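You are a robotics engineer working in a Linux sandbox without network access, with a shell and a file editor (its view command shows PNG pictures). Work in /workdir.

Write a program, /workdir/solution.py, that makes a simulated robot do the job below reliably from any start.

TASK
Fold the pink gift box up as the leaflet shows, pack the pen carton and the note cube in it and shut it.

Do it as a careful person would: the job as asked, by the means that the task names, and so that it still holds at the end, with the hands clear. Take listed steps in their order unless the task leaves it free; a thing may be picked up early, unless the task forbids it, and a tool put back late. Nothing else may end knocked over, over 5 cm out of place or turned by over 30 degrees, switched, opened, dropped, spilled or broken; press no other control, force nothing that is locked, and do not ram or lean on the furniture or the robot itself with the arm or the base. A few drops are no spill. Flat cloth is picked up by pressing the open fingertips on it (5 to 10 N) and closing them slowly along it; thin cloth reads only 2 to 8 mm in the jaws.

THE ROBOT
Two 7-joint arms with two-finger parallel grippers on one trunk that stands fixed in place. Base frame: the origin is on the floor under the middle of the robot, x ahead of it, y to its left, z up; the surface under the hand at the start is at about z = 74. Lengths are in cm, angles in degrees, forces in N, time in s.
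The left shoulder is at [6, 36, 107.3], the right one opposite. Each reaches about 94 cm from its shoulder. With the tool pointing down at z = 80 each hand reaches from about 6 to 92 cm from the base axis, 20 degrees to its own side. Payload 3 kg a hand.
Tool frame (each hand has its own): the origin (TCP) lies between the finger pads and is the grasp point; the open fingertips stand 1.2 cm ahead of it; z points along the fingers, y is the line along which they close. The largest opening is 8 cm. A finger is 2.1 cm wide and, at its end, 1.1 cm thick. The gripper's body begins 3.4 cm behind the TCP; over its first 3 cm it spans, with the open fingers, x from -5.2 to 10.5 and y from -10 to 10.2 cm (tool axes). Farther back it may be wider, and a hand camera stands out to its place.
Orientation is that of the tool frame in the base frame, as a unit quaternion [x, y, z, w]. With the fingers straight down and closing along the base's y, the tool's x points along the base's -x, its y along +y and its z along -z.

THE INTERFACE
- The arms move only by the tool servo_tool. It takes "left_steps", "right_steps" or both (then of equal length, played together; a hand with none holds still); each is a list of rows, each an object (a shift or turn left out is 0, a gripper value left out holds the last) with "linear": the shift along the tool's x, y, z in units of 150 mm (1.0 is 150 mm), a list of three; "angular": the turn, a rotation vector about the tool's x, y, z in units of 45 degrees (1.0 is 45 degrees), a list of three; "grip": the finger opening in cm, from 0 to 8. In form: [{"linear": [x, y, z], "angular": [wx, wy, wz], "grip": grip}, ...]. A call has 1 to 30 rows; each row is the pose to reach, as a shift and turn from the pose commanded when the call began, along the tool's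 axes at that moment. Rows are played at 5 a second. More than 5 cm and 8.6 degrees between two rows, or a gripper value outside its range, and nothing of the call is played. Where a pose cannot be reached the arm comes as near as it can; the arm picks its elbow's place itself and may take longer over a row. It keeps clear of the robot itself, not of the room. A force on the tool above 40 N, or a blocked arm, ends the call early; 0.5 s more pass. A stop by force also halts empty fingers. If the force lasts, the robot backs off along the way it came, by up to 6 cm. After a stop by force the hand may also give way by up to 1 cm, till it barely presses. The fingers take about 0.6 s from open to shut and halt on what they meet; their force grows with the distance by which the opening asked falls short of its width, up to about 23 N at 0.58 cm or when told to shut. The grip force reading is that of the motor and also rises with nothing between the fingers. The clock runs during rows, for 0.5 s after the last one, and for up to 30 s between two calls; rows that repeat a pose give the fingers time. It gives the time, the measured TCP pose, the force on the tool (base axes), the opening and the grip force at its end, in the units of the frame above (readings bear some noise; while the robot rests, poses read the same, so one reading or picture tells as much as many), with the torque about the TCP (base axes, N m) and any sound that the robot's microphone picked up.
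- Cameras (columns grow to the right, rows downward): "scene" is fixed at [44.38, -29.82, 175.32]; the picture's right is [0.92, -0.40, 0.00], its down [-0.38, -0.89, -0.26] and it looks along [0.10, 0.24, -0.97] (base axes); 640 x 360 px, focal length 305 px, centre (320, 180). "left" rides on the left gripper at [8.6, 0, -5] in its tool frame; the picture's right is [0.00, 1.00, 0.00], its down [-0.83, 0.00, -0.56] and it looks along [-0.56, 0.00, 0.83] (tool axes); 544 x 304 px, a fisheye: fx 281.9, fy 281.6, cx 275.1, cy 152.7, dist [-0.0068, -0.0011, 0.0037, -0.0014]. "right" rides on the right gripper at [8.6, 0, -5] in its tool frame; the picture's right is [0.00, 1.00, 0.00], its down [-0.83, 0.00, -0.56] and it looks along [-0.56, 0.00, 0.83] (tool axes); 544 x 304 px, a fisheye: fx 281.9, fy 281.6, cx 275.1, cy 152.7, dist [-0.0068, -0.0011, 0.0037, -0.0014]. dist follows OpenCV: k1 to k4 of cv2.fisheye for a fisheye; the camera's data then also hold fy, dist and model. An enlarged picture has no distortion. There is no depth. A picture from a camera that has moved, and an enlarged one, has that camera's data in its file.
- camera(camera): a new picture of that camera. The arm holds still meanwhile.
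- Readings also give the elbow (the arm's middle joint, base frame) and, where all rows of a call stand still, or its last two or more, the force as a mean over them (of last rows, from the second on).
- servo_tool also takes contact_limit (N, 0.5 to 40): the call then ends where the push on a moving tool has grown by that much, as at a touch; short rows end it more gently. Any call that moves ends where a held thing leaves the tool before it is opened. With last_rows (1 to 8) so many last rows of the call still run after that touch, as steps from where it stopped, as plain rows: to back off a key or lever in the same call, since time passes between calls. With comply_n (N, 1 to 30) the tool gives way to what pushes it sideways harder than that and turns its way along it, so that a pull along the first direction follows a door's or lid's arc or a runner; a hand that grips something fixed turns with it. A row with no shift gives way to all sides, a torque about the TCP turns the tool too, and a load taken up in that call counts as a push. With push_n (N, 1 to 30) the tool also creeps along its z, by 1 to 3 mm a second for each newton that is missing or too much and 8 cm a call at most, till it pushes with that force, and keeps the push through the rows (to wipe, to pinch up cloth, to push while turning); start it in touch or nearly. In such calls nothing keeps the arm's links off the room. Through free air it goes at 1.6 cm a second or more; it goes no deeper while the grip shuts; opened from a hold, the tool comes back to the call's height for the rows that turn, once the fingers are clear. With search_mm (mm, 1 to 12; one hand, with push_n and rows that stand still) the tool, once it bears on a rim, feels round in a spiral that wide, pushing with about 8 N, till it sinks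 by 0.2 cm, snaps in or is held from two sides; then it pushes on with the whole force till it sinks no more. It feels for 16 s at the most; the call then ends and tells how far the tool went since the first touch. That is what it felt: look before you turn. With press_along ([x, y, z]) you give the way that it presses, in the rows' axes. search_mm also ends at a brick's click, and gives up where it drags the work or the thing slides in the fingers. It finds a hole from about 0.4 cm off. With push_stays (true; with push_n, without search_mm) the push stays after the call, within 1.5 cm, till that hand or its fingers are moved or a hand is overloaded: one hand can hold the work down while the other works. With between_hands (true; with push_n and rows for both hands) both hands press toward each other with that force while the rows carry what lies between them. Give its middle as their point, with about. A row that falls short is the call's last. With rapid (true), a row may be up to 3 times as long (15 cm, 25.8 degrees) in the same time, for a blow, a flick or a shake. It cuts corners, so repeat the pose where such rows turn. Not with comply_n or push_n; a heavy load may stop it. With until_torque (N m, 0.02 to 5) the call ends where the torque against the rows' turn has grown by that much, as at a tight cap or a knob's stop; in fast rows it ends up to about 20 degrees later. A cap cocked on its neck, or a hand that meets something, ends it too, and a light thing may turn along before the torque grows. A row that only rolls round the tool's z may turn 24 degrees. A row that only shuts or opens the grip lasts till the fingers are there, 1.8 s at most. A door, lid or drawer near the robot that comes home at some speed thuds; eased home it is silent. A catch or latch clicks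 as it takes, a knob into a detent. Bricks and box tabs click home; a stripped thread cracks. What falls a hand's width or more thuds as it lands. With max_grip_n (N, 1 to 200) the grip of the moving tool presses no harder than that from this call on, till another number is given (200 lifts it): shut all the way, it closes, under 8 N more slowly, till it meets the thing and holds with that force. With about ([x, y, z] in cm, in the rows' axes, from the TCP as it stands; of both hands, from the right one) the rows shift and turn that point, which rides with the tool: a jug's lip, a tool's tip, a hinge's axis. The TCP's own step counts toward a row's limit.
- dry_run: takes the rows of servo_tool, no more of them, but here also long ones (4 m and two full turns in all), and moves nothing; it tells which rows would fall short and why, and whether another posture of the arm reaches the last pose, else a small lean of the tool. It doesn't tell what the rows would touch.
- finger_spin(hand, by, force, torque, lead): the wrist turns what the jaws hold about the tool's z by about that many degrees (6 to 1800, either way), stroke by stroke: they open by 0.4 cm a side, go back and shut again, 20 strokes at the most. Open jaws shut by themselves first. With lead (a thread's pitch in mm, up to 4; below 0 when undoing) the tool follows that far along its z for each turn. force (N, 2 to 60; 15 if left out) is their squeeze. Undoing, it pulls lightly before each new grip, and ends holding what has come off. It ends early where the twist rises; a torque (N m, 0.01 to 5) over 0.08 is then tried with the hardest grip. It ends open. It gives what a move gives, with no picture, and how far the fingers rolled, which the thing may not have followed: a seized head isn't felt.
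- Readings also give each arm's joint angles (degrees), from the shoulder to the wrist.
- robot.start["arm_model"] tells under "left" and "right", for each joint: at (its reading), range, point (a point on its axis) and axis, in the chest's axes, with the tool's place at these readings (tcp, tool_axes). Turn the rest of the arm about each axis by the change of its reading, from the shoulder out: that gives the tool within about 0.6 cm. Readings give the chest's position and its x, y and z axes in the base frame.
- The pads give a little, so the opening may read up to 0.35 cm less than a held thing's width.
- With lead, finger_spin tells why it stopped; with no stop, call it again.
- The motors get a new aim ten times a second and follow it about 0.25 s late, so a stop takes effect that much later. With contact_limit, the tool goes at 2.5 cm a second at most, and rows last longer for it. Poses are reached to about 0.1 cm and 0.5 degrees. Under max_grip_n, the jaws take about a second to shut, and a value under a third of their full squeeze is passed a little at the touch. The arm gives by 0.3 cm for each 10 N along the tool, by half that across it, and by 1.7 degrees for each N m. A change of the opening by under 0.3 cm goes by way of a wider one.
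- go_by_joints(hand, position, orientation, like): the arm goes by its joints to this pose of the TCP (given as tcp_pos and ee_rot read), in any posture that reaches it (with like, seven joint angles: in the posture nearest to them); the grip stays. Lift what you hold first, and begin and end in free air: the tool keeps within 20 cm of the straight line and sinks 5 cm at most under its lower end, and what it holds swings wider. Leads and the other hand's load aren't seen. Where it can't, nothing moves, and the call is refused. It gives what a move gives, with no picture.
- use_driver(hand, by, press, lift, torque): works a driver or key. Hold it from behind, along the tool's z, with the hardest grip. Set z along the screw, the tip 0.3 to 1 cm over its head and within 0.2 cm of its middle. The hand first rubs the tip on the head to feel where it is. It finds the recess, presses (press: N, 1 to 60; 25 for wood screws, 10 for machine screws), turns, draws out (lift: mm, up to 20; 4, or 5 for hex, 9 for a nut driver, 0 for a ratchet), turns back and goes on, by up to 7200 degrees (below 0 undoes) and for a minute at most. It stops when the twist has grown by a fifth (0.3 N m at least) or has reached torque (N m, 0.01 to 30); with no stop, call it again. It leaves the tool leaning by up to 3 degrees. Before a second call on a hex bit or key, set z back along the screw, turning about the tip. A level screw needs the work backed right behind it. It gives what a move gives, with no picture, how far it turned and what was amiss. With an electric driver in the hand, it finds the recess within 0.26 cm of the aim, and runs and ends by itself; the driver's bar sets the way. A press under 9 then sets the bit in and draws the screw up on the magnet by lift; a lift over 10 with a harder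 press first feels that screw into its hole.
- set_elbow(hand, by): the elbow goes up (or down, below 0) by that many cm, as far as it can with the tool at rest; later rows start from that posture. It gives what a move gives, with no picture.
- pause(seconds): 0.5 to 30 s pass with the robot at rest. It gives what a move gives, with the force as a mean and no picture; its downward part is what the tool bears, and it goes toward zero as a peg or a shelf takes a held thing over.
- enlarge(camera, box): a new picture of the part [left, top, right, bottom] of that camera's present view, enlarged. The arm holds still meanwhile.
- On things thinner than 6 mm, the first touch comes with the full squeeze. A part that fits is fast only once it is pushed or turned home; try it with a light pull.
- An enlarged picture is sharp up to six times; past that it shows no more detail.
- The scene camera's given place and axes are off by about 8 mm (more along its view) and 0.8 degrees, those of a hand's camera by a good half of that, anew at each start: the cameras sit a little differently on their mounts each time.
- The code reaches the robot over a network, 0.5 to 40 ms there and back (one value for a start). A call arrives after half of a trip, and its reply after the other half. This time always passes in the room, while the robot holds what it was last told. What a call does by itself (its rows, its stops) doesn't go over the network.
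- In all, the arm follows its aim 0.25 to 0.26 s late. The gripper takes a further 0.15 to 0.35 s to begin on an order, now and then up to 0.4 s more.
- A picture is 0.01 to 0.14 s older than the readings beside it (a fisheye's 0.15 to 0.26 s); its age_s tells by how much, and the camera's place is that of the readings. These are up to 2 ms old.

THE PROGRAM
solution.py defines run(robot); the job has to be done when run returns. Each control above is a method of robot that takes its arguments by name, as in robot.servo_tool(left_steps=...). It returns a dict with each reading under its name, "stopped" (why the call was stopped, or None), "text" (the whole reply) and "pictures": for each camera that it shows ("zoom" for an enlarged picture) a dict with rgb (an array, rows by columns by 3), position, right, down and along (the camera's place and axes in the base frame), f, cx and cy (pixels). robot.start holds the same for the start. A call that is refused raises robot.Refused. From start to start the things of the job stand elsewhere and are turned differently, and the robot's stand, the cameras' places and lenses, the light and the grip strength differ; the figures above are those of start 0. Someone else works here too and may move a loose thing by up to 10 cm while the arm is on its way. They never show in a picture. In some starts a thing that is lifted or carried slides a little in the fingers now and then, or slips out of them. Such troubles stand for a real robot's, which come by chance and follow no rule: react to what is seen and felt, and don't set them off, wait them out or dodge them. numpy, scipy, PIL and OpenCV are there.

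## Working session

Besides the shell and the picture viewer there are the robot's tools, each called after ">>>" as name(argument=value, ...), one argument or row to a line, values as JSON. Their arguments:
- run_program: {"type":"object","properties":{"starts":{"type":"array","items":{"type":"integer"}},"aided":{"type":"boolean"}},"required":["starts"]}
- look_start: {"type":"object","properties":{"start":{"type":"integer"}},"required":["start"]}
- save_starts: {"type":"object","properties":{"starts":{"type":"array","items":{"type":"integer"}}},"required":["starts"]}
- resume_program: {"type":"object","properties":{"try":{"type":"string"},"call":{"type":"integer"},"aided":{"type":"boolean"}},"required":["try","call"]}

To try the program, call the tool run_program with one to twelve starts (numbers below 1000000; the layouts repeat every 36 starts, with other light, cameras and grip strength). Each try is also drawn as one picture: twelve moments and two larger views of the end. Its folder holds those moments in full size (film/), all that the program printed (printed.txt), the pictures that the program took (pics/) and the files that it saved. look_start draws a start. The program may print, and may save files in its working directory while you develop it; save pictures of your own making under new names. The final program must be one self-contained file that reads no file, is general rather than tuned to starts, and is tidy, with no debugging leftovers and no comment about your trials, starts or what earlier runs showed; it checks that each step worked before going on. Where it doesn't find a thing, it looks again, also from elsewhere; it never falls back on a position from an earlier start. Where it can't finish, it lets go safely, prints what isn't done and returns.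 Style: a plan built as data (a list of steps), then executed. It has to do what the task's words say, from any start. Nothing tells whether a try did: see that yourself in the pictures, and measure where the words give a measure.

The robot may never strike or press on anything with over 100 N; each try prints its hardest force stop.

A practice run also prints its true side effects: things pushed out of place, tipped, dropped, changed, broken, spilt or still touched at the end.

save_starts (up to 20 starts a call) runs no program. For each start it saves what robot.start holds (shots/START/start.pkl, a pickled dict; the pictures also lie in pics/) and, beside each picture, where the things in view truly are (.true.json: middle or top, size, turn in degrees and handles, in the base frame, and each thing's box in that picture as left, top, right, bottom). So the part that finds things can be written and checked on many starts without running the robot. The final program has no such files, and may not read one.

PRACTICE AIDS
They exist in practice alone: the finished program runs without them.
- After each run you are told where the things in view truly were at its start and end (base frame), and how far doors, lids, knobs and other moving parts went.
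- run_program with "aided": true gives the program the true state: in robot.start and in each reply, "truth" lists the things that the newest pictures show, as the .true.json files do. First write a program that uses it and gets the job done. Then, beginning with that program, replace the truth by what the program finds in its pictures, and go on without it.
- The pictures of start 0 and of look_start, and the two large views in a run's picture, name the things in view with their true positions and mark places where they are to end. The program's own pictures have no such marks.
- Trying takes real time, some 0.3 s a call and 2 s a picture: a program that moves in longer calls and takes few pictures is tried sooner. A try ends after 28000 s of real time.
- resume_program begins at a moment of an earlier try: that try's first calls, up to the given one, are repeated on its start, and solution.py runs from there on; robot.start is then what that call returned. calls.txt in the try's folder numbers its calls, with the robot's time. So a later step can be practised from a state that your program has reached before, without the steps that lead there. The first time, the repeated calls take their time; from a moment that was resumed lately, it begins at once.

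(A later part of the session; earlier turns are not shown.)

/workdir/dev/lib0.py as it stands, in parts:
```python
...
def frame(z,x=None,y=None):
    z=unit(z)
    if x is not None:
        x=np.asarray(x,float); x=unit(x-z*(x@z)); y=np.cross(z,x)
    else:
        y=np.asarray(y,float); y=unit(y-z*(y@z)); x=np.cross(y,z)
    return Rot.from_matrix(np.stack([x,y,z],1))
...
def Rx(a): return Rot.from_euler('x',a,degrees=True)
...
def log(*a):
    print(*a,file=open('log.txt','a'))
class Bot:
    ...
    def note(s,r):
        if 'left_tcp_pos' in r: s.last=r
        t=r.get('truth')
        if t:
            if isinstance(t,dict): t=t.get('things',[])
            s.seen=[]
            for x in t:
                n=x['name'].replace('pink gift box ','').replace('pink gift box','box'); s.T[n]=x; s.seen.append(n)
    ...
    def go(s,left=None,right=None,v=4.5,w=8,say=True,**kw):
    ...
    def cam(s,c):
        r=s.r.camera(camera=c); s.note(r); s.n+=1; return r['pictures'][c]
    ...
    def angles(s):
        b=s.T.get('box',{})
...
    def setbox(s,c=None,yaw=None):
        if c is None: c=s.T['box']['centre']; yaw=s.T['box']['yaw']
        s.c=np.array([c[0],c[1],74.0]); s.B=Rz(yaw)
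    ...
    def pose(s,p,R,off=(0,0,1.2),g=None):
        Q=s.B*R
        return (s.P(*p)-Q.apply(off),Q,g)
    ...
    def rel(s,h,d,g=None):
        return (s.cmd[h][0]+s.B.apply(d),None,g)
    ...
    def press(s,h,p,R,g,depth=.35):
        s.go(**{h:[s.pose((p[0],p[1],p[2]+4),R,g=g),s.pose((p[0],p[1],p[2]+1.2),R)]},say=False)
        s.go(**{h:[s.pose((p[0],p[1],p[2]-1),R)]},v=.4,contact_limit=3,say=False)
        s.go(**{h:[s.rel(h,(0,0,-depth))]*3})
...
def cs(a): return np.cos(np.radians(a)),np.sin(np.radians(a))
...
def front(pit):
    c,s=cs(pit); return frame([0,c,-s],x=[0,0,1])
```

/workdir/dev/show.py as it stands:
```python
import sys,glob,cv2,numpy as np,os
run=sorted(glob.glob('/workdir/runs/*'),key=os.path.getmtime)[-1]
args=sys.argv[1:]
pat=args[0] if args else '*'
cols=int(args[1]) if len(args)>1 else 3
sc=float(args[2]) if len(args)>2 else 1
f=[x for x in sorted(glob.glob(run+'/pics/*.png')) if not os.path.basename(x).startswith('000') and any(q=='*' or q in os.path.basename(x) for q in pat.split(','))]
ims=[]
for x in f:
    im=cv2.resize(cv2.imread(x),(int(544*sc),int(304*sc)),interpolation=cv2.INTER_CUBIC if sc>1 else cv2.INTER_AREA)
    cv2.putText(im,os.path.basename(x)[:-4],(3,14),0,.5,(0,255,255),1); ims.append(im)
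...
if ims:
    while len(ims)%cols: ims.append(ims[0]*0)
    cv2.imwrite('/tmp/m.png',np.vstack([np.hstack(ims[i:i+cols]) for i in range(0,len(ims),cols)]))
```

```bash
cd /workdir; python3 dev/show.py '*' 4 .8
```

```text
/workdir/runs/014_start8
#3 l tip=[-4.87 -2.18  0.75] e=0.00 F=[-0.1 -0.2  0.9] g=5.01 TOUCH
#4 l tip=[-4.86 -2.15  0.7 ] e=0.55 F=[-3.6 -6.4 20.1] g=5.01
   box [38.3, 6.0, 74.1] -91.0 0 {}
#6 r tip=[  7.11 -14.74   1.38] e=0.00 F=[ 1.3 -0.4 -0.6] g=0.0 right hand out of reach, approached as far as the arm can: row 3 (row 3: the arm would meet the robot's body; 
#7 r tip=[  7.12 -14.73   1.4 ] e=0.00 F=[-0.7 -0.3  0. ] g=0.0 right hand out of reach, approached as far as the arm can: row 1 (row 1: the arm would meet the robot's body; 
   box [38.3, 6.0, 74.1] -91.0 0 {}
#8 r tip=[  6.82 -10.34  -0.72] e=0.00 F=[0.6 0.7 5.5] g=0.0 right hand out of reach, approached as far as the arm can: row 10 (row 10: the arm would meet the robot's body
   box [38.4, 6.0, 74.1] -91.0 0 {'fw': -20.0}
#9 r tip=[  6.83 -10.35  -0.77] e=0.00 F=[-0.6  1.   4.9] g=0.0 right hand out of reach, approached as far as the arm can: row 1 (row 1: the arm would meet the robot's body; 
   box [38.4, 6.0, 74.1] -91.0 0 {'fw': -20.5}
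#10 r tip=[  7.06 -10.5   -0.81] e=0.09 F=[ 0.1 -0.7  2.7] g=0.0
   box [38.4, 6.0, 74.1] -90.0 0 {'fw': -17.9}
#11 r tip=[ 7.   -7.03  4.53] e=0.12 F=[ 1.2 -0.4  0.4] g=0.0
   box [38.5, 6.0, 74.1] -90.0 0 {'fw': -6.3}
#12 r tip=[  7.08 -10.52  -0.78] e=0.12 F=[ 0.6 -0.8  2.9] g=0.0
   box [38.5, 6.0, 74.1] -90.0 0 {'fw': -17.1}
#15 l tip=[-4.98  4.06  0.75] e=0.00 F=[-0.1  0.9  1.6] g=5.01 TOUCH
#16 l tip=[-4.97  4.07  0.71] e=0.56 F=[-3.4 -7.4 19.4] g=5.01
#17 r tip=[ 7.02 -5.5   4.72] e=0.11 F=[ 0.7 -0.3  0. ] g=0.0
   box [38.8, 6.0, 74.1] -90.0 0 {'fw': -6.8}
#18 r tip=[  7.09 -10.65   0.86] e=0.20 F=[-1.1 -0.4  0.6] g=0.0
   box [38.8, 6.0, 74.1] -90.0 0 {'fw': -6.8}
#19 r tip=[ 7.02 -3.99  4.39] e=0.17 F=[-0.4  0.6  0.9] g=0.0
   box [38.8, 6.0, 74.1] -90.0 0 {'fw': -6.8}
#20 r tip=[  7.   -10.32   1.73] e=0.07 F=[-0.2  0.5 -0.3] g=0.0
   box [38.8, 6.0, 74.1] -90.0 0 {'fw': -6.8}
#21 r tip=[ 7.09 -2.63  3.39] e=0.12 F=[0.5 0.2 1.1] g=0.0
   box [38.8, 6.0, 74.1] -90.0 0 {'fw': -6.8}
#22 r tip=[ 6.95 -9.96  2.59] e=0.15 F=[-0.6 -0.   0.6] g=0.0
   box [38.8, 6.0, 74.1] -90.0 0 {'fw': -6.8}
#24 r tip=[ 6.99 -1.92  2.46] e=0.12 F=[ 0.7  0.3 -0.5] g=0.0
   box [38.8, 6.0, 74.1] -90.0 0 {'fw': -6.8}
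#25 r tip=[ 7.04 -9.62  3.08] e=0.13 F=[-0.4 -0.   0.1] g=0.0
   box [38.8, 6.0, 74.1] -90.0 0 {'fw': -6.8}
   box [38.8, 5.9, 74.1] -90.0 0 {'fw': -6.8}
```

```bash
cd /workdir; ls; ls runs; cat dev/lib0.py; cat dev/mk.sh; cat dev/show.py
```

```text
dev
pics
runs
shots
solution.py
start0
003_start8
004_start11
005_start11
006_start11
007_start8
008_start8
009_start8
010_start8
011_start14
012_start14
013_start8
014_start8
import cv2, json, numpy as np, os
from scipy.spatial.transform import Rotation as Rot, Slerp
np.set_printoptions(precision=2,suppress=True,linewidth=200)
def unit(v):
    v=np.asarray(v,float); return v/np.linalg.norm(v)
def frame(z,x=None,y=None):
    z=unit(z)
    if x is not None:
        x=np.asarray(x,float); x=unit(x-z*(x@z)); y=np.cross(z,x)
    else:
        y=np.asarray(y,float); y=unit(y-z*(y@z)); x=np.cross(y,z)
    return Rot.from_matrix(np.stack([x,y,z],1))
DOWN=Rot.from_quat([0,1,0,0])
def Rx(a): return Rot.from_euler('x',a,degrees=True)
def Ry(a): return Rot.from_euler('y',a,degrees=True)
def Rz(a): return Rot.from_euler('z',a,degrees=True)
def log(*a):
    print(*a,file=open('log.txt','a'))
class Bot:
    def __init__(s,robot):
        s.r=robot; s.last=robot.start; s.n=0; s.T={}; s.off={'left':(0,0,1.2),'right':(0,0,1.2)}; s.B=Rz(0); s.c=np.zeros(3)
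        s.cmd={h:s.meas(h) for h in ('left','right')}
        s.note(robot.start)
    def note(s,r):
        if 'left_tcp_pos' in r: s.last=r
        t=r.get('truth')
        if t:
            if isinstance(t,dict): t=t.get('things',[])
            s.seen=[]
            for x in t:
                n=x['name'].replace('pink gift box ','').replace('pink gift box','box'); s.T[n]=x; s.seen.append(n)
    def meas(s,h):
        return np.array(s.last[h+'_tcp_pos']),Rot.from_quat(s.last[h+'_ee_rot'])
    def path(s,h,wps,v,w):
        p,R=s.cmd[h]; out=[]
        for wp in wps:
            q=p if wp[0] is None else np.asarray(wp[0],float); Q=R if len(wp)<2 or wp[1] is None else wp[1]
            g=wp[2] if len(wp)>2 else None
            rv=(R.inv()*Q).as_rotvec()
            n=max(1,int(np.ceil(max(np.linalg.norm(q-p)/v,np.degrees(np.linalg.norm(rv))/w)-1e-6)))
            for k in range(1,n+1): out.append((p+(q-p)*k/n,R*Rot.from_rotvec(rv*k/n),g))
            p,R=q,Q
        return out
    def go(s,left=None,right=None,v=4.5,w=8,say=True,**kw):
        P={h:s.path(h,x,v,w) for h,x in (('left',left),('right',right)) if x}
        n=max(len(x) for x in P.values())
        for x in P.values(): x+= [x[-1]]*(n-len(x))
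        for i in range(0,n,30):
            a={}
            for h,x in P.items():
                p,R=s.cmd[h]; rows=[]
                for q,Q,g in x[i:i+30]:
                    row={'linear':(R.inv().apply(q-p)/15).tolist(),'angular':((R.inv()*Q).as_rotvec(degrees=True)/45).tolist()}
                    if g is not None: row['grip']=float(g)
                    rows.append(row)
                a[h+'_steps']=rows
            r=s.r.servo_tool(**a,**kw); s.note(r); s.n+=1
            for h,x in P.items():
                s.cmd[h]=x[i:i+30][-1][:2]
                short='short by' in r['text'] or 'approached' in r['text']
                if r['stopped'] or short or 'push_n' in kw or 'comply_n' in kw: s.cmd[h]=s.meas(h)
            if say or r['stopped'] or short:
                msg=[l[:110] for l in r['text'].split('\n') if not l.startswith(('time_s','left_','right_','chest','left joints','right joints','stops so far'))]
                msg=['TOUCH' if 'as much as was asked' in m else m for m in msg]
                log(f"#{s.n}",*[f"{h[0]} tip={s.tip(h,s.off[h])} e={np.linalg.norm(s.meas(h)[0]-s.cmd[h][0]):.2f} F={s.B.inv().apply(r[h+'_contact_force']).round(1)} g={r[h+'_finger_gap']}" for h in P],*msg)
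            if 'passed its limit' in r['text']: raise SystemExit
            if r['stopped'] or short: return r
        return r
    def cam(s,c):
        r=s.r.camera(camera=c); s.note(r); s.n+=1; return r['pictures'][c]
    def zoom(s,c,box):
        r=s.r.enlarge(camera=c,box=[int(b) for b in box]); s.note(r); s.n+=1; return r['pictures']['zoom']
    def zoomat(s,c,P,size,pic=None):
        p=pic or s.r.start['pictures'][c]
        d=np.array(P)-p['position']; z=d@p['along']; u=p['cx']+p['f']*(d@p['right'])/z; v=p['cy']+p['f']*(d@p['down'])/z
        h=p['f']*size/z/2; w=h*16/9
        return s.zoom(c,[max(0,u-w),max(0,v-h),min(640,u+w),min(360,v+h)])
    def angles(s):
        b=s.T.get('box',{})
        log('   box',b.get('centre'),b.get('yaw'),b.get('tilt'),{''.join(w[0] for w in n.split()):s.T[n]['now'] for n in sorted(s.seen) if abs(s.T[n].get('now',0))>1})
    def setbox(s,c=None,yaw=None):
        if c is None: c=s.T['box']['centre']; yaw=s.T['box']['yaw']
        s.c=np.array([c[0],c[1],74.0]); s.B=Rz(yaw)
    def P(s,u,v,z): return s.c+s.B.apply([u,v,z])
    def pose(s,p,R,off=(0,0,1.2),g=None):
        Q=s.B*R
        return (s.P(*p)-Q.apply(off),Q,g)
    def tip(s,h,off=(0,0,1.2)):
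        p,R=s.meas(h); return s.B.inv().apply(p+R.apply(off)-s.c)
    def rel(s,h,d,g=None):
        return (s.cmd[h][0]+s.B.apply(d),None,g)
    def jump(s,h,pose,like=None):
        kw={'like':[float(x) for x in like]} if like is not None else {}
        r=s.r.go_by_joints(hand=h,position=[float(x) for x in pose[0]],orientation=[float(x) for x in pose[1].as_quat()],**kw)
        s.note(r); s.n+=1; s.cmd[h]=s.meas(h); log(f'#{s.n} jump',h,r[h+'_joint angles'],r['stopped'] or '')
    def press(s,h,p,R,g,depth=.35):
        s.go(**{h:[s.pose((p[0],p[1],p[2]+4),R,g=g),s.pose((p[0],p[1],p[2]+1.2),R)]},say=False)
        s.go(**{h:[s.pose((p[0],p[1],p[2]-1),R)]},v=.4,contact_limit=3,say=False)
        s.go(**{h:[s.rel(h,(0,0,-depth))]*3})
    def J(s,h): log('   J',h,s.last[h+'_joint angles'])
def cs(a): return np.cos(np.radians(a)),np.sin(np.radians(a))
D=frame([0,0,-1],x=[0,-1,0])
def side(sg,pit):
    c,s=cs(pit); return frame([-sg*c,0,-s],x=[0,0,1])
def front(pit):
    c,s=cs(pit); return frame([0,c,-s],x=[0,0,1])
#!/bin/bash
cat /workdir/dev/lib0.py - > /workdir/solution.py
import sys,glob,cv2,numpy as np,os
run=sorted(glob.glob('/workdir/runs/*'),key=os.path.getmtime)[-1]
args=sys.argv[1:]
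pat=args[0] if args else '*'
cols=int(args[1]) if len(args)>1 else 3
sc=float(args[2]) if len(args)>2 else 1
f=[x for x in sorted(glob.glob(run+'/pics/*.png')) if not os.path.basename(x).startswith('000') and any(q=='*' or q in os.path.basename(x) for q in pat.split(','))]
ims=[]
for x in f:
    im=cv2.resize(cv2.imread(x),(int(544*sc),int(304*sc)),interpolation=cv2.INTER_CUBIC if sc>1 else cv2.INTER_AREA)
    cv2.putText(im,os.path.basename(x)[:-4],(3,14),0,.5,(0,255,255),1); ims.append(im)
print(run); print(open(run+'/log.txt').read()[-7000:] if 'q' not in args else '')
if ims:
    while len(ims)%cols: ims.append(ims[0]*0)
    cv2.imwrite('/tmp/m.png',np.vstack([np.hstack(ims[i:i+cols]) for i in range(0,len(ims),cols)]))
```

```bash
cd /workdir; cat dev/util.py; cat dev/ik.py; cat solution.py | tail -50; cat shots/0/pics/000_scene.true.json | head -150
```

```text
import cv2,numpy as np,pickle,json
def project(p,P):
    d=np.asarray(P,float)-np.asarray(p['position'])
    x=d@np.asarray(p['right']);y=d@np.asarray(p['down']);z=d@np.asarray(p['along'])
    if p.get('model')=='fisheye':
        r=np.hypot(x,y)+1e-9; th=np.arctan2(r,z);k=p['dist']
        td=th*(1+k[0]*th**2+k[1]*th**4+k[2]*th**6+k[3]*th**8)
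        return np.stack([p['cx']+p['f']*td*x/r,p['cy']+p['fy']*td*y/r],-1),th<1.3
    zz=np.maximum(z,1e-3)
    return np.stack([p['cx']+p['f']*x/zz,p['cy']+p['f']*y/zz],-1),z>0
def rect(p,P):
    uv,ok=project(p,P)
    uv[~ok]=-100
    return cv2.remap(p['rgb'],(uv[...,0]-.5).astype('f4'),(uv[...,1]-.5).astype('f4'),cv2.INTER_CUBIC)
def truth(i):
    d={}
    for c in ['scene','left','right']:
        for t in json.load(open(f'/workdir/shots/{i}/pics/000_{c}.true.json'))['things']:
            d[t['name']]=t
    return d
def start(i): return pickle.load(open(f'/workdir/shots/{i}/start.pkl','rb'))
def loadpic(path):
    p=json.load(open(path.replace('.png','.json')))
    p['rgb']=cv2.imread(path)[:,:,::-1].copy()
    return p
import numpy as np,pickle
from scipy.spatial.transform import Rotation as Rot
from scipy.optimize import least_squares
S=pickle.load(open('/workdir/shots/0/start.pkl','rb'))
M=S['arm_model']; CH=np.array([0,0,107.3])
def rod(a,t):
    K=np.array([[0,-a[2],a[1]],[a[2],0,-a[0]],[-a[1],a[0],0]]); return np.eye(3)+np.sin(t)*K+(1-np.cos(t))*K@K
def fk(h,q):
    m=M[h]; R=np.eye(3); t=np.zeros(3); pts=[]; ax=[]
    for i in range(7):
        a=np.array(m['axis'][i]); a=a/np.linalg.norm(a); p=np.array(m['point'][i])
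        pts.append(R@p+t+CH); ax.append(R@a)
        r=rod(a,np.radians(q[i]-m['at'][i])); t=R@(p-r@p)+t; R=R@r
    return R@np.array(m['tcp'])+t+CH,R@np.array(m['tool_axes']).T,np.array(pts),np.array(ax)
def step(h,q,p,R,n=30,null=.3):
    rg=np.array(M[h]['range'],float); mid=rg.mean(1); half=(rg[:,1]-rg[:,0])/2; q=np.array(q,float)
    for k in range(n):
        P,Q,pts,ax=fk(h,q)
        e=np.r_[(p-P)/30,Rot.from_matrix(R@Q.T).as_rotvec()]
        J=np.vstack([np.cross(ax,P-pts).T/30,ax.T]); Jp=J.T@np.linalg.inv(J@J.T+1e-3*np.eye(6))
        x=(q-mid)/half; g=-x**7*null
        dq=Jp@e+(np.eye(7)-np.linalg.pinv(J)@J)@g
        q=np.clip(q+np.degrees(np.clip(dq,-.2,.2)),rg[:,0]+2,rg[:,1]-2)
    P,Q,pts,ax=fk(h,q)
    return q,np.linalg.norm(P-p),np.degrees(Rot.from_matrix(R@Q.T).magnitude()),pts
def follow(h,poses,q=None):
    q=M[h]['at'] if q is None else q; out=[]
    for p,R in poses:
        P,Q,_,_=fk(h,q); rv=Rot.from_matrix(Q.T@R.as_matrix()).as_rotvec()
        for k in range(1,9): q,e,a,pts=step(h,q,P+(p-P)*k/8,Q@Rot.from_rotvec(rv*k/8).as_matrix(),4 if k<8 else 15)
        out.append((q,e,a,pts))
    return out
    def zoomat(s,c,P,size,pic=None):
        p=pic or s.r.start['pictures'][c]
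        d=np.array(P)-p['position']; z=d@p['along']; u=p['cx']+p['f']*(d@p['right'])/z; v=p['cy']+p['f']*(d@p['down'])/z
        h=p['f']*size/z/2; w=h*16/9
        return s.zoom(c,[max(0,u-w),max(0,v-h),min(640,u+w),min(360,v+h)])
    def angles(s):
        b=s.T.get('box',{})
        log('   box',b.get('centre'),b.get('yaw'),b.get('tilt'),{''.join(w[0] for w in n.split()):s.T[n]['now'] for n in sorted(s.seen) if abs(s.T[n].get('now',0))>1})
    def setbox(s,c=None,yaw=None):
        if c is None: c=s.T['box']['centre']; yaw=s.T['box']['yaw']
        s.c=np.array([c[0],c[1],74.0]); s.B=Rz(yaw)
    def P(s,u,v,z): return s.c+s.B.apply([u,v,z])
    def pose(s,p,R,off=(0,0,1.2),g=None):
        Q=s.B*R
        return (s.P(*p)-Q.apply(off),Q,g)
    def tip(s,h,off=(0,0,1.2)):
        p,R=s.meas(h); return s.B.inv().apply(p+R.apply(off)-s.c)
    def rel(s,h,d,g=None):
        return (s.cmd[h][0]+s.B.apply(d),None,g)
    def jump(s,h,pose,like=None):
        kw={'like':[float(x) for x in like]} if like is not None else {}
        r=s.r.go_by_joints(hand=h,position=[float(x) for x in pose[0]],orientation=[float(x) for x in pose[1].as_quat()],**kw)
        s.note(r); s.n+=1; s.cmd[h]=s.meas(h); log(f'#{s.n} jump',h,r[h+'_joint angles'],r['stopped'] or '')
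    def press(s,h,p,R,g,depth=.35):
        s.go(**{h:[s.pose((p[0],p[1],p[2]+4),R,g=g),s.pose((p[0],p[1],p[2]+1.2),R)]},say=False)
        s.go(**{h:[s.pose((p[0],p[1],p[2]-1),R)]},v=.4,contact_limit=3,say=False)
        s.go(**{h:[s.rel(h,(0,0,-depth))]*3})
    def J(s,h): log('   J',h,s.last[h+'_joint angles'])
def cs(a): return np.cos(np.radians(a)),np.sin(np.radians(a))
D=frame([0,0,-1],x=[0,-1,0])
def side(sg,pit):
    c,s=cs(pit); return frame([-sg*c,0,-s],x=[0,0,1])
def front(pit):
    c,s=cs(pit); return frame([0,c,-s],x=[0,0,1])
def run(robot):
    b=Bot(robot); b.setbox([38.3,6,0],-91)
    RL=Rx(-25)*D; RR=front(35)
    b.go(right=[b.pose((16,0,14),frame([0,0,-1],x=[1,0,0]),g=0),b.pose((10,-16,12),frame([0,0,-1],x=[.5,1,0])),b.pose((7,-16,6),RR)],left=[b.pose((-6,0,8),RL)],say=False)
    b.press('left',(-5,-2,.7),RL,5,.6); b.cam('right'); b.angles()
    def arc(a,r=4.5,d=1.1):
        c,s=cs(a); return b.pose((7,-5.9-r*c-d*s,.15+r*s-d*c),RR)
    b.go(right=[b.pose((7,-13.5,-2.5),RR),b.pose((7,-10,-2.5),RR)],v=2,say=False)
    def cyc(top,lo,hold=0):
        b.go(right=[arc(a) for a in range(max(0,top-100),top+1,8)]+[arc(top)]*6); b.angles()
        if hold: b.note(robot.pause(seconds=hold))
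        b.go(right=[arc(a) for a in range(top,lo-1,-8)]+[(None,)]*4); b.angles()
    cyc(60,-10); cyc(90,-5); cyc(90,-5,10)
    b.go(left=[b.rel('left',(0,0,2))],say=False); b.press('left',(-5,4,.7),RL,5,.6)
    cyc(110,20); cyc(130,30); cyc(150,40); b.cam('right'); cyc(165,50)
    b.note(robot.pause(seconds=10)); b.angles()
{"time_s": 0.0, "things": [{"name": "pink gift box", "centre": [61.7, -3.5, 74.1], "size": [19.6, 11.8, 0.3], "yaw": -118.0, "tilt": 0, "foot_top_z": [74.0, 74.3], "box": [311, 147, 350, 204]}, {"name": "pen carton", "centre": [63.6, 27.4, 74.8], "size": [15.0, 4.2, 1.7], "yaw": -48.0, "tilt": 0, "foot_top_z": [74.0, 75.7], "box": [283, 87, 324, 113]}, {"name": "pink gift box inside", "top": [62.0, -3.7, 74.3], "size": [15.2, 9.1], "yaw": -118.0}, {"name": "note cube", "centre": [65.5, -44.6, 75.2], "size": [5.1, 5.1, 2.4], "yaw": 3.0, "tilt": 0, "foot_top_z": [74.0, 76.4], "box": [383, 274, 407, 297]}, {"name": "pink gift box right inner wall", "centre": [52.8, -20.0, 74.1], "handles": [[51.9, -21.7, 74.1]], "moves": "turns", "axis": [-0.88, 0.47, 0.0], "pivot": [54.1, -17.6, 74.1], "now": 0.0, "shut_open": [90.0, 0.0], "box": [314, 219, 324, 231]}, {"name": "pink gift box right wall top", "centre": [54.2, -17.3, 74.1], "moves": "turns", "axis": [-0.88, 0.47, 0.0], "pivot": [54.4, -17.0, 74.1], "now": 0.0, "shut_open": [90.0, 0.0]}, {"name": "pink gift box right outer wall", "centre": [55.7, -14.6, 74.1], "moves": "turns", "axis": [-0.88, 0.47, 0.0], "pivot": [57.0, -12.1, 74.1], "now": -0.0, "shut_open": [90.0, 0.0], "box": [310, 201, 340, 218]}, {"name": "pink gift box right back ear", "centre": [63.4, -18.2, 74.1], "handles": [[62.1, -19.8, 74.1]], "moves": "turns", "axis": [-0.88, 0.47, 0.0], "pivot": [64.9, -16.0, 74.1], "now": 0.0, "shut_open":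 [90.0, 0.0]}, {"name": "pink gift box right front ear", "centre": [48.4, -10.1, 74.1], "handles": [[47.8, -12.1, 74.1]], "moves": "turns", "axis": [-0.88, 0.47, 0.0], "pivot": [49.5, -7.7, 74.1], "now": -0.0, "shut_open": [90.0, 0.0], "box": [302, 199, 311, 212]}, {"name": "pink gift box right lid wing", "centre": [71.8, -21.1, 74.1], "handles": [[72.1, -23.3, 74.1]], "moves": "turns", "axis": [-0.88, 0.47, 0.0], "pivot": [72.5, -19.2, 74.1], "now": 0.0, "shut_open": [90.0, 0.0], "box": [363, 203, 394, 219]}, {"name": "pink gift box left inner wall", "centre": [70.6, 13.0, 74.1], "handles": [[71.5, 14.7, 74.1]], "moves": "turns", "axis": [0.88, -0.47, 0.0], "pivot": [69.3, 10.6, 74.1], "now": 0.0, "shut_open": [90.0, 0.0], "box": [320, 118, 351, 134]}, {"name": "pink gift box left wall top", "centre": [69.1, 10.3, 74.1], "moves": "turns", "axis": [0.88, -0.47, 0.0], "pivot": [69.0, 10.0, 74.1], "now": 0.0, "shut_open": [90.0, 0.0], "box": [320, 132, 350, 136]}, {"name": "pink gift box back wall", "centre": [69.3, -7.6, 74.1], "moves": "turns", "axis": [-0.47, -0.88, 0.0], "pivot": [66.9, -6.3, 74.1], "now": -0.0, "shut_open": [90.0, 0.0], "box": [346, 151, 366, 205]}, {"name": "pink gift box left front ear", "centre": [59.9, 11.2, 74.1], "handles": [[61.3, 12.8, 74.1]], "moves": "turns", "axis": [0.88, -0.47, 0.0], "pivot": [58.5, 9.0, 74.1], "now": -0.0, "shut_open": [90.0, 0.0], "box": [302, 133, 318, 148]}, {"name": "pink gift box left outer wall", "centre": [67.7, 7.6, 74.1], "moves": "turns", "axis": [0.88, -0.47, 0.0], "pivot": [66.4, 5.2, 74.1], "now": -0.0, "shut_open": [90.0, 0.0], "box": [317, 133, 351, 150]}, {"name": "pink gift box front wall", "centre": [54.1, 0.6, 74.1], "moves": "turns", "axis": [0.47, 0.88, 0.0], "pivot": [56.5, -0.7, 74.1], "now": 0.0,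 "shut_open": [90.0, 0.0], "box": [296, 147, 317, 200]}]}
```

View /workdir/start0/pics/000_scene.png

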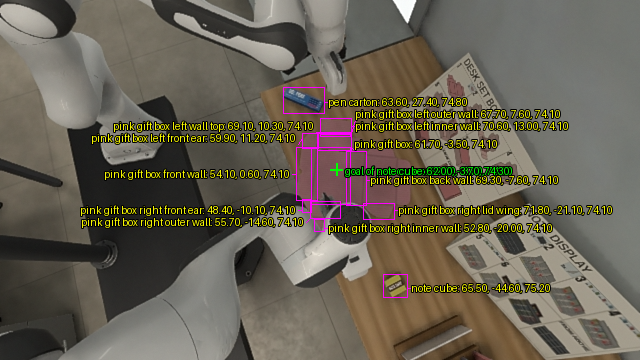

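```bash
cd /workdir; dev/mk.sh <<'E'
def dry(b,h,poses):
    p,R=b.cmd[h]; rows=[{'linear':(R.inv().apply(q-p)/15).tolist(),'angular':((R.inv()*Q).as_rotvec(degrees=True)/45).tolist()} for q,Q,g in poses]
    r=b.r.dry_run(**{h+'_steps':rows}); return r
def run(robot):
    b=Bot(robot); b.setbox([38.3,6,0],-91)
    RL=Rx(-25)*D
    b.go(right=[b.pose((16,0,14),frame([0,0,-1],x=[1,0,0]),g=0),b.pose((10,-12,12),frame([0,0,-1],x=[.5,1,0])),b.pose((7,-13,6),front(70))],left=[b.pose((-6,0,8),RL)],say=False)
    ok=None
    for pit in (40,50,55,60,65):
        for v in (-13,-17):
            r=dry(b,'right',[b.pose((7,v,6),front(pit)),b.pose((7,v,-2.5),front(pit))])
            log(pit,v,r['text'][:200].replace('\n',' '))
    RR=front(58)
    b.press('left',(-5,-2,.7),RL,5,.6); b.cam('right'); b.angles()
    def arc(a,r=4.9,d=1.3):
        c,s=cs(a); return b.pose((7,-5.9-r*c-d*s,.15+r*s-d*c),RR)
    b.go(right=[b.pose((7,-13.5,2),RR),b.pose((7,-13.5,-2.5),RR),b.pose((7,-11.3,-2.5),RR)],v=2)
    def cyc(top,lo,hold=0):
        b.go(right=[arc(a) for a in range(max(0,top-100),top+1,8)]+[arc(top)]*6); b.angles()
        if hold: b.note(robot.pause(seconds=hold))
        b.go(right=[arc(a) for a in range(top,lo-1,-8)]+[(None,)]*4); b.angles()
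    cyc(60,0); cyc(90,0); cyc(90,0,10)
    b.go(left=[b.rel('left',(0,0,2))],say=False); b.press('left',(-5,4,.7),RL,5,.6)
    cyc(110,20); cyc(130,30); cyc(150,40); b.cam('right'); cyc(165,50)
    b.note(robot.pause(seconds=10)); b.angles()
E
```

```text
(no output)
```

>>> resume_program(
  try="013_start8",
  call=6,
  aided=true,
)

```text
start 8: the program ran to its end; ended at 102 s after 37 calls; force stops 0; side effects: desk set is still touched; picture: runs/015_start8/film.png
truly, at the start (base frame, cm): pink gift box middle [44.5, 6.1, 74.1], turned -93.0 degrees; pen carton middle [66.5, 27.7, 74.8], turned -132.0 degrees; pink gift box inside top [44.9, 6.1, 74.3], turned -93.0 degrees; note cube middle [40.2, -30.6, 75.2], turned 105.0 degrees; pink gift box right back ear middle [52.4, -6.4, 74.1], turned to 0.0 degrees (shut 90.0, open 0.0); pink gift box right inner wall middle [43.6, -12.6, 74.1], turned to 0.0 degrees (shut 90.0, open 0.0); pink gift box right lid wing middle [61.3, -5.5, 74.1], turned to 0.0 degrees (shut 90.0, open 0.0); pink gift box right wall top middle [43.7, -9.6, 74.1], turned to 0.0 degrees (shut 90.0, open 0.0); pink gift box right outer wall middle [43.9, -6.5, 74.1], turned to -0.0 degrees (shut 90.0, open 0.0); pink gift box left inner wall middle [45.5, 24.8, 74.1], turned to 0.0 degrees (shut 90.0, open 0.0); pink gift box left back ear middle [53.6, 17.8, 74.1], turned to 0.0 degrees (shut 90.0, open 0.0); pink gift box left wall top middle [45.3, 21.8, 74.1], turned to 0.0 degrees (shut 90.0, open 0.0); pink gift box back wall middle [53.2, 5.7, 74.1], turned to -0.0 degrees (shut 90.0, open 0.0); pink gift box left lid wing middle [62.3, 15.9, 74.1], turned to 0.0 degrees (shut 90.0, open 0.0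); pink gift box left outer wall middle [45.2, 18.7, 74.1], turned to -0.0 degrees (shut 90.0, open 0.0); pink gift box lid middle [61.7, 5.3, 74.1], turned to -0.0 degrees (shut 90.0, open 0.0)
truly, at the end (base frame, cm): pink gift box middle [39.2, 5.9, 74.1], turned -88.0 degrees; pen carton middle [66.5, 27.7, 74.8], turned -132.0 degrees; pink gift box inside top [39.6, 5.9, 74.3], turned -88.0 degrees; note cube middle [40.2, -30.6, 75.2], turned 105.0 degrees; pink gift box back wall middle [47.9, 6.2, 74.1], turned to 0.0 degrees (shut 90.0, open 0.0); pink gift box right front ear middle [31.1, -6.5, 74.1], turned to -0.0 degrees (shut 90.0, open 0.0); pink gift box front wall middle [30.6, 5.6, 74.1], turned to -1.3 degrees (shut 90.0, open 0.0); pink gift box left back ear middle [47.3, 18.3, 74.2], turned to 0.1 degrees (shut 90.0, open 0.0); pink gift box left outer wall middle [38.8, 18.5, 74.2], turned to 0.1 degrees (shut 90.0, open 0.0); pink gift box left wall top middle [38.6, 21.6, 74.2], turned to -0.0 degrees (shut 90.0, open 0.0); pink gift box lid middle [56.4, 6.5, 74.2], turned to -0.0 degrees (shut 90.0, open 0.0); pink gift box right outer wall middle [39.7, -6.7, 74.2], turned to 0.0 degrees (shut 90.0, open 0.0); pink gift box left lid wing middle [56.1, 17.2, 74.2], turned to 0.0 degrees (shut 90.0, open 0.0); pink gift box left inner wall middle [38.5, 24.6, 74.2], turned to -0.0 degrees (shut 90.0, open 0.0); pink gift box left front ear middle [30.3, 17.7, 74.1], turned to 0.0 degrees (shut 90.0, open 0.0); pink gift box right wall top middle [39.8, -9.8, 74.2], turned to -0.0 degrees (shut 90.0, open 0.0)
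truly, parts that move: pink gift box right back ear turns from 90 (shut) to 0 (open) degrees: 0 at the start, 0 to 0 on the way, 0 at the end; pink gift box right inner wall turns from 90 (shut) to 0 (open) degrees: 0 at the start, 0 to 0 on the way, -0 at the end; pink gift box right lid wing turns from 90 (shut) to 0 (open) degrees: 0 at the start, 0 to 0 on the way, 0 at the end; pink gift box right wall top turns from 90 (shut) to 0 (open) degrees: 0 at the start, 0 to 0 on the way, -0 at the end; pink gift box right outer wall turns from 90 (shut) to 0 (open) degrees: -0 at the start, -0 to -0 on the way, 0 at the end; pink gift box left inner wall turns from 90 (shut) to 0 (open) degrees: 0 at the start, 0 to 0 on the way, -0 at the end; pink gift box left back ear turns from 90 (shut) to 0 (open) degrees: 0 at the start, 0 to 0.1 on the way, 0.1 at the end; pink gift box left wall top turns from 90 (shut) to 0 (open) degrees: 0 at the start, 0 to 0 on the way, -0 at the end
```

```bash
cd /workdir; python3 dev/show.py
```

```text
/workdir/runs/015_start8
40 -13 right hand would fall short: row 2 (row 2: the arm would meet the robot's body; short by 2.4 cm and 0.0 degrees; no clear posture reaches the last pose from here; it does with the tool turned by [0.0,
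40 -17 right hand would fall short: row 2 (row 2: the arm would meet the robot's body; short by 3.4 cm and 0.0 degrees; no clear posture reaches the last pose from here)
50 -13 right hand would fall short: row 2 (row 2: the arm would meet the robot's body; short by 0.7 cm and 0.0 degrees; no clear posture reaches the last pose from here; it does with the tool turned by [-8.0
50 -17 right hand would fall short: row 2 (row 2: the arm would meet the robot's body; short by 2.0 cm and 0.0 degrees; no clear posture reaches the last pose from here; it does with the tool turned by [0.0,
55 -13 every row is in reach
55 -17 right hand would fall short: row 2 (row 2: the arm would meet the robot's body; short by 1.3 cm and 0.0 degrees; no clear posture reaches the last pose from here; it does with the tool turned by [0.0,
60 -13 every row is in reach
60 -17 right hand would fall short: row 2 (row 2: the arm would meet the robot's body; short by 0.7 cm and 0.0 degrees; no clear posture reaches the last pose from here; it does with the tool turned by [-9.0
65 -13 every row is in reach
65 -17 every row is in reach
#3 l tip=[-4.94 -2.18  0.72] e=0.00 F=[-0.7  0.7  0.8] g=5.05 TOUCH
#4 l tip=[-4.91 -2.13  0.67] e=0.55 F=[-6.  -6.1 19.7] g=5.05
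   box [38.4, 6.0, 74.1] -91.0 0 {}
#6 r tip=[  7.27 -11.32  -2.44] e=0.27 F=[ 0.4 -0.1 -0.6] g=0.0
#7 r tip=[ 7.21 -9.52  3.82] e=0.22 F=[ 0.  -0.2  0.4] g=0.0
   box [39.0, 5.9, 74.1] -88.0 0 {'fw': 1.7}
#8 r tip=[  7.24 -10.94  -0.71] e=0.26 F=[ 2.  -1.9  1.2] g=0.0
   box [39.0, 5.9, 74.1] -88.0 0 {'fw': -6.4}
#9 r tip=[ 7.15 -7.17  5.04] e=0.15 F=[-0.3 -0.2  0.1] g=0.0
   box [39.0, 5.9, 74.1] -88.0 0 {'fw': -1.4}
#10 r tip=[  7.27 -10.97  -0.86] e=0.32 F=[ 1.5 -0.8  1.6] g=0.0
   box [39.0, 5.9, 74.1] -88.0 0 {'fw': -7.7}
#11 r tip=[ 7.22 -7.25  4.99] e=0.22 F=[ 0.4 -0.3  0.1] g=0.0
   box [39.0, 5.9, 74.1] -88.0 0 {'fw': -1.4}
#12 r tip=[  7.35 -11.02  -0.93] e=0.39 F=[ 1.4 -1.6  1.3] g=0.0
   box [39.0, 5.9, 74.1] -88.0 0 {'fw': -8.1}
#15 l tip=[-4.88  4.07  0.74] e=0.00 F=[-0.6 -0.7  0.5] g=5.02 TOUCH
#16 l tip=[-4.88  4.08  0.71] e=0.56 F=[-2.9 -7.5 18.6] g=5.02
#17 r tip=[ 7.24 -5.54  5.26] e=0.26 F=[-1.2 -0.7 -1.2] g=0.0
   box [39.1, 5.9, 74.1] -88.0 0 {'fw': -1.4}
#18 r tip=[  7.32 -11.12   0.98] e=0.42 F=[-0.7  0.5 -0.5] g=0.0
   box [39.1, 5.9, 74.1] -88.0 0 {'fw': -1.4}
#19 r tip=[ 7.28 -3.85  4.88] e=0.32 F=[-0.9  0.7  0. ] g=0.0
   box [39.1, 5.9, 74.1] -88.0 0 {'fw': -1.4}
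#20 r tip=[  7.26 -10.76   1.92] e=0.28 F=[-1.3  0.4  0.3] g=0.0
   box [39.2, 5.9, 74.1] -88.0 0 {'fw': -1.4}
#21 r tip=[ 7.32 -2.43  3.83] e=0.35 F=[-0.9  0.5 -0.3] g=0.0
   box [39.2, 5.9, 74.1] -88.0 0 {'fw': -1.4}
#22 r tip=[  7.25 -10.38   2.82] e=0.29 F=[0.8 0.4 0.3] g=0.0
   box [39.2, 5.9, 74.1] -88.0 0 {'fw': -1.4}
#24 r tip=[ 7.18 -1.65  2.83] e=0.27 F=[-0.4  0.3  0. ] g=0.0
   box [39.2, 5.9, 74.1] -88.0 0 {'fw': -1.4}
#25 r tip=[  7.28 -10.04   3.4 ] e=0.34 F=[-0.3  0.1  0. ] g=0.0
   box [39.2, 5.9, 74.1] -88.0 0 {'fw': -1.4}
   box [39.2, 5.9, 74.1] -88.0 0 {'fw': -1.3}
```

```bash
cd /workdir; cat runs/013_start8/calls.txt | cut -c1-150 | head -30; cat runs/013_start8/log.txt | head -20; ls runs/013_start8; grep -n "def run" -A25 runs/013_start8/*.py 2>/dev/null | head -40
```

```text
1 1.8 s servo_tool
2 2.7 s servo_tool
3 4.1 s servo_tool
4 7.2 s servo_tool
5 8.3 s servo_tool
6 8.3 s camera
7 12.3 s servo_tool
8 14.4 s servo_tool
9 14.4 s camera
10 16.0 s servo_tool
11 17.9 s servo_tool
12 19.3 s servo_tool
13 20.6 s servo_tool
14 21.8 s servo_tool
15 21.8 s camera
16 24.5 s servo_tool
17 24.6 s camera
18 27.3 s servo_tool
19 27.4 s camera
20 30.1 s servo_tool
21 30.1 s camera
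22 32.3 s servo_tool
23 32.3 s camera
24 35.9 s servo_tool
25 35.9 s enlarge
26 46.5 s pause
#1 l tip=[-12.81  12.71  10.35] e=0.38 F=[-0.4 -0.2  0.3] g=0.0 r tip=[12.98 12.49  9.89] e=0.18 F=[ 0.2 -0.7 -0.1] g=0.0
#2 l tip=[-12.74  12.86   1.39] e=0.50 F=[ 0.8 -1.2  1.4] g=0.0 r tip=[12.99 12.44  1.01] e=0.19 F=[-0.2 -0.5  0.5] g=0.0
#3 l tip=[-12.83  12.6    0.11] e=0.11 F=[ 0.3 -0.5  0.3] g=0.0 r tip=[12.93 12.54  0.1 ] e=0.10 F=[-0.3 -1.8 -0.6] g=0.0
#4 l tip=[-12.9   12.76   0.04] e=0.16 F=[0.7 0.2 0. ] g=0.0 r tip=[12.94 12.65  0.02] e=0.06 F=[0.6 0.7 0.2] g=0.0
   box [38.3, 6.0, 74.2] -91.0 0 {}
#5 l tip=[-12.91  12.73   6.09] e=0.16 F=[-0.7 -0.3  0.5] g=0.0 r tip=[12.86 12.49  6.04] e=0.12 F=[-0.2  1.1 -0.2] g=0.0
   box [38.3, 6.0, 74.2] -91.0 0 {}
#7 l tip=[-0.01 -8.87  0.61] e=0.13 F=[-0.6  1.  -0.4] g=8.0 r tip=[16.04 18.04  1.03] e=0.18 F=[-0.1 -0.  -0.4] g=0.0
   J right [-4.1, 40.5, 20.0, 120.7, 81.7, 41.3, 26.7]
#8 l tip=[-0.03 -9.03 -1.52] e=0.05 F=[-0.1  0.5  1.4] g=8.0
   box [37.6, 6.0, 75.5] -91.0 23 {'bw': -1.1, 'fw': -1.3}
#10 r tip=[11.29 17.9   1.23] e=0.10 F=[0.2 0.  0.9] g=0.0
#11 l tip=[ 0.09 -9.    1.02] e=0.09 F=[-0.1  0.3 -0.8] g=8.0
#13 l tip=[1.04 0.11 1.  ] e=0.00 F=[-0.7  0.4  0.2] g=8.0 TOUCH
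#14 l tip=[1.07 0.07 0.81] e=0.32 F=[-1.6  2.   7.1] g=7.99
   J left [87.1, 33.5, -41.0, 149.5, -31.0, -10.3, 83.8]
   box [37.6, 6.6, 74.4] -89.0 4 {'bw': 5.1, 'fw': -1.5, 'l': 1.6, 'rbe': -1.4, 'rlw': 8.5}
#16 r tip=[11.27 16.3   6.69] e=0.09 F=[-0.2  0.4 -2.7] g=0.0
   box [37.5, 6.6, 74.6] -88.0 9 {'bw': 13.7, 'fw': -1.5, 'l': 7.0, 'rbe': -1.4, 'rlw': 21.7}
   box [37.5, 6.6, 74.6] -88.0 9 {'bw': 13.7, 'fw': -1.5, 'l': 7.0, 'rbe': -1.4, 'rlw': 21.7}
calls.txt
film
film.png
log.txt
pics
printed.txt
solution.py
107:def run(robot):
108-    b=Bot(robot); b.setbox()
109-    def cage(z,g=None): return dict(left=[b.pose((-12.9,12.6,z),D,g=g)],right=[b.pose((12.9,12.6,z),D,g=g)])
110-    b.go(**cage(10,0)); b.go(**cage(1)); b.go(**cage(.03),v=.3)
111-    b.setbox([37.7,6,0],-90)
112-    b.go(**cage(.03),v=.6); b.angles(); b.go(**cage(6))
113-    b.cam('right'); b.angles(); b.setbox()
114-    if b.c[0]>39: return
115-    RL=Rx(20)*D; RR=side(1,35)
116-    b.go(right=[b.pose((20,18,15),RR,g=0),b.pose((16,18,4),RR),b.pose((16,18,1.2),RR)],left=[b.pose((0,-9,6),D,g=8),b.pose((0,-9,.6),D)]); b.J('right')
117-    b.go(left=[b.pose((0,-9,-1.5),D)]*2,v=.3)
118-    b.cam('right'); b.angles()
119-    b.go(right=[b.pose((11.3,18,1.2),RR)],v=1)
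120-    b.go(left=[b.pose((0,-9,1),D)],v=.4)
121-    b.press('left',(1,0,.6),RL,8,.5); b.J('left'); b.cam('right'); b.angles()
122-    def arc(a):
123-        c,s=cs(a); return b.pose((11.3,5.9+12.1*c,1.2+11*s),RR)
124-    prev=0
125-    for top in (30,60,90,105):
126-        b.go(right=[arc(a) for a in range(prev,top+1,5)]+[arc(top)]*4); b.angles(); prev=top
127-        b.cam('right'); b.angles()
128-    b.go(right=[arc(a) for a in range(105,50,-5)]+[(None,)]*4); b.zoomat('scene',b.P(0,8,5),40); b.angles()
129-    b.note(robot.pause(seconds=10)); b.angles()
```

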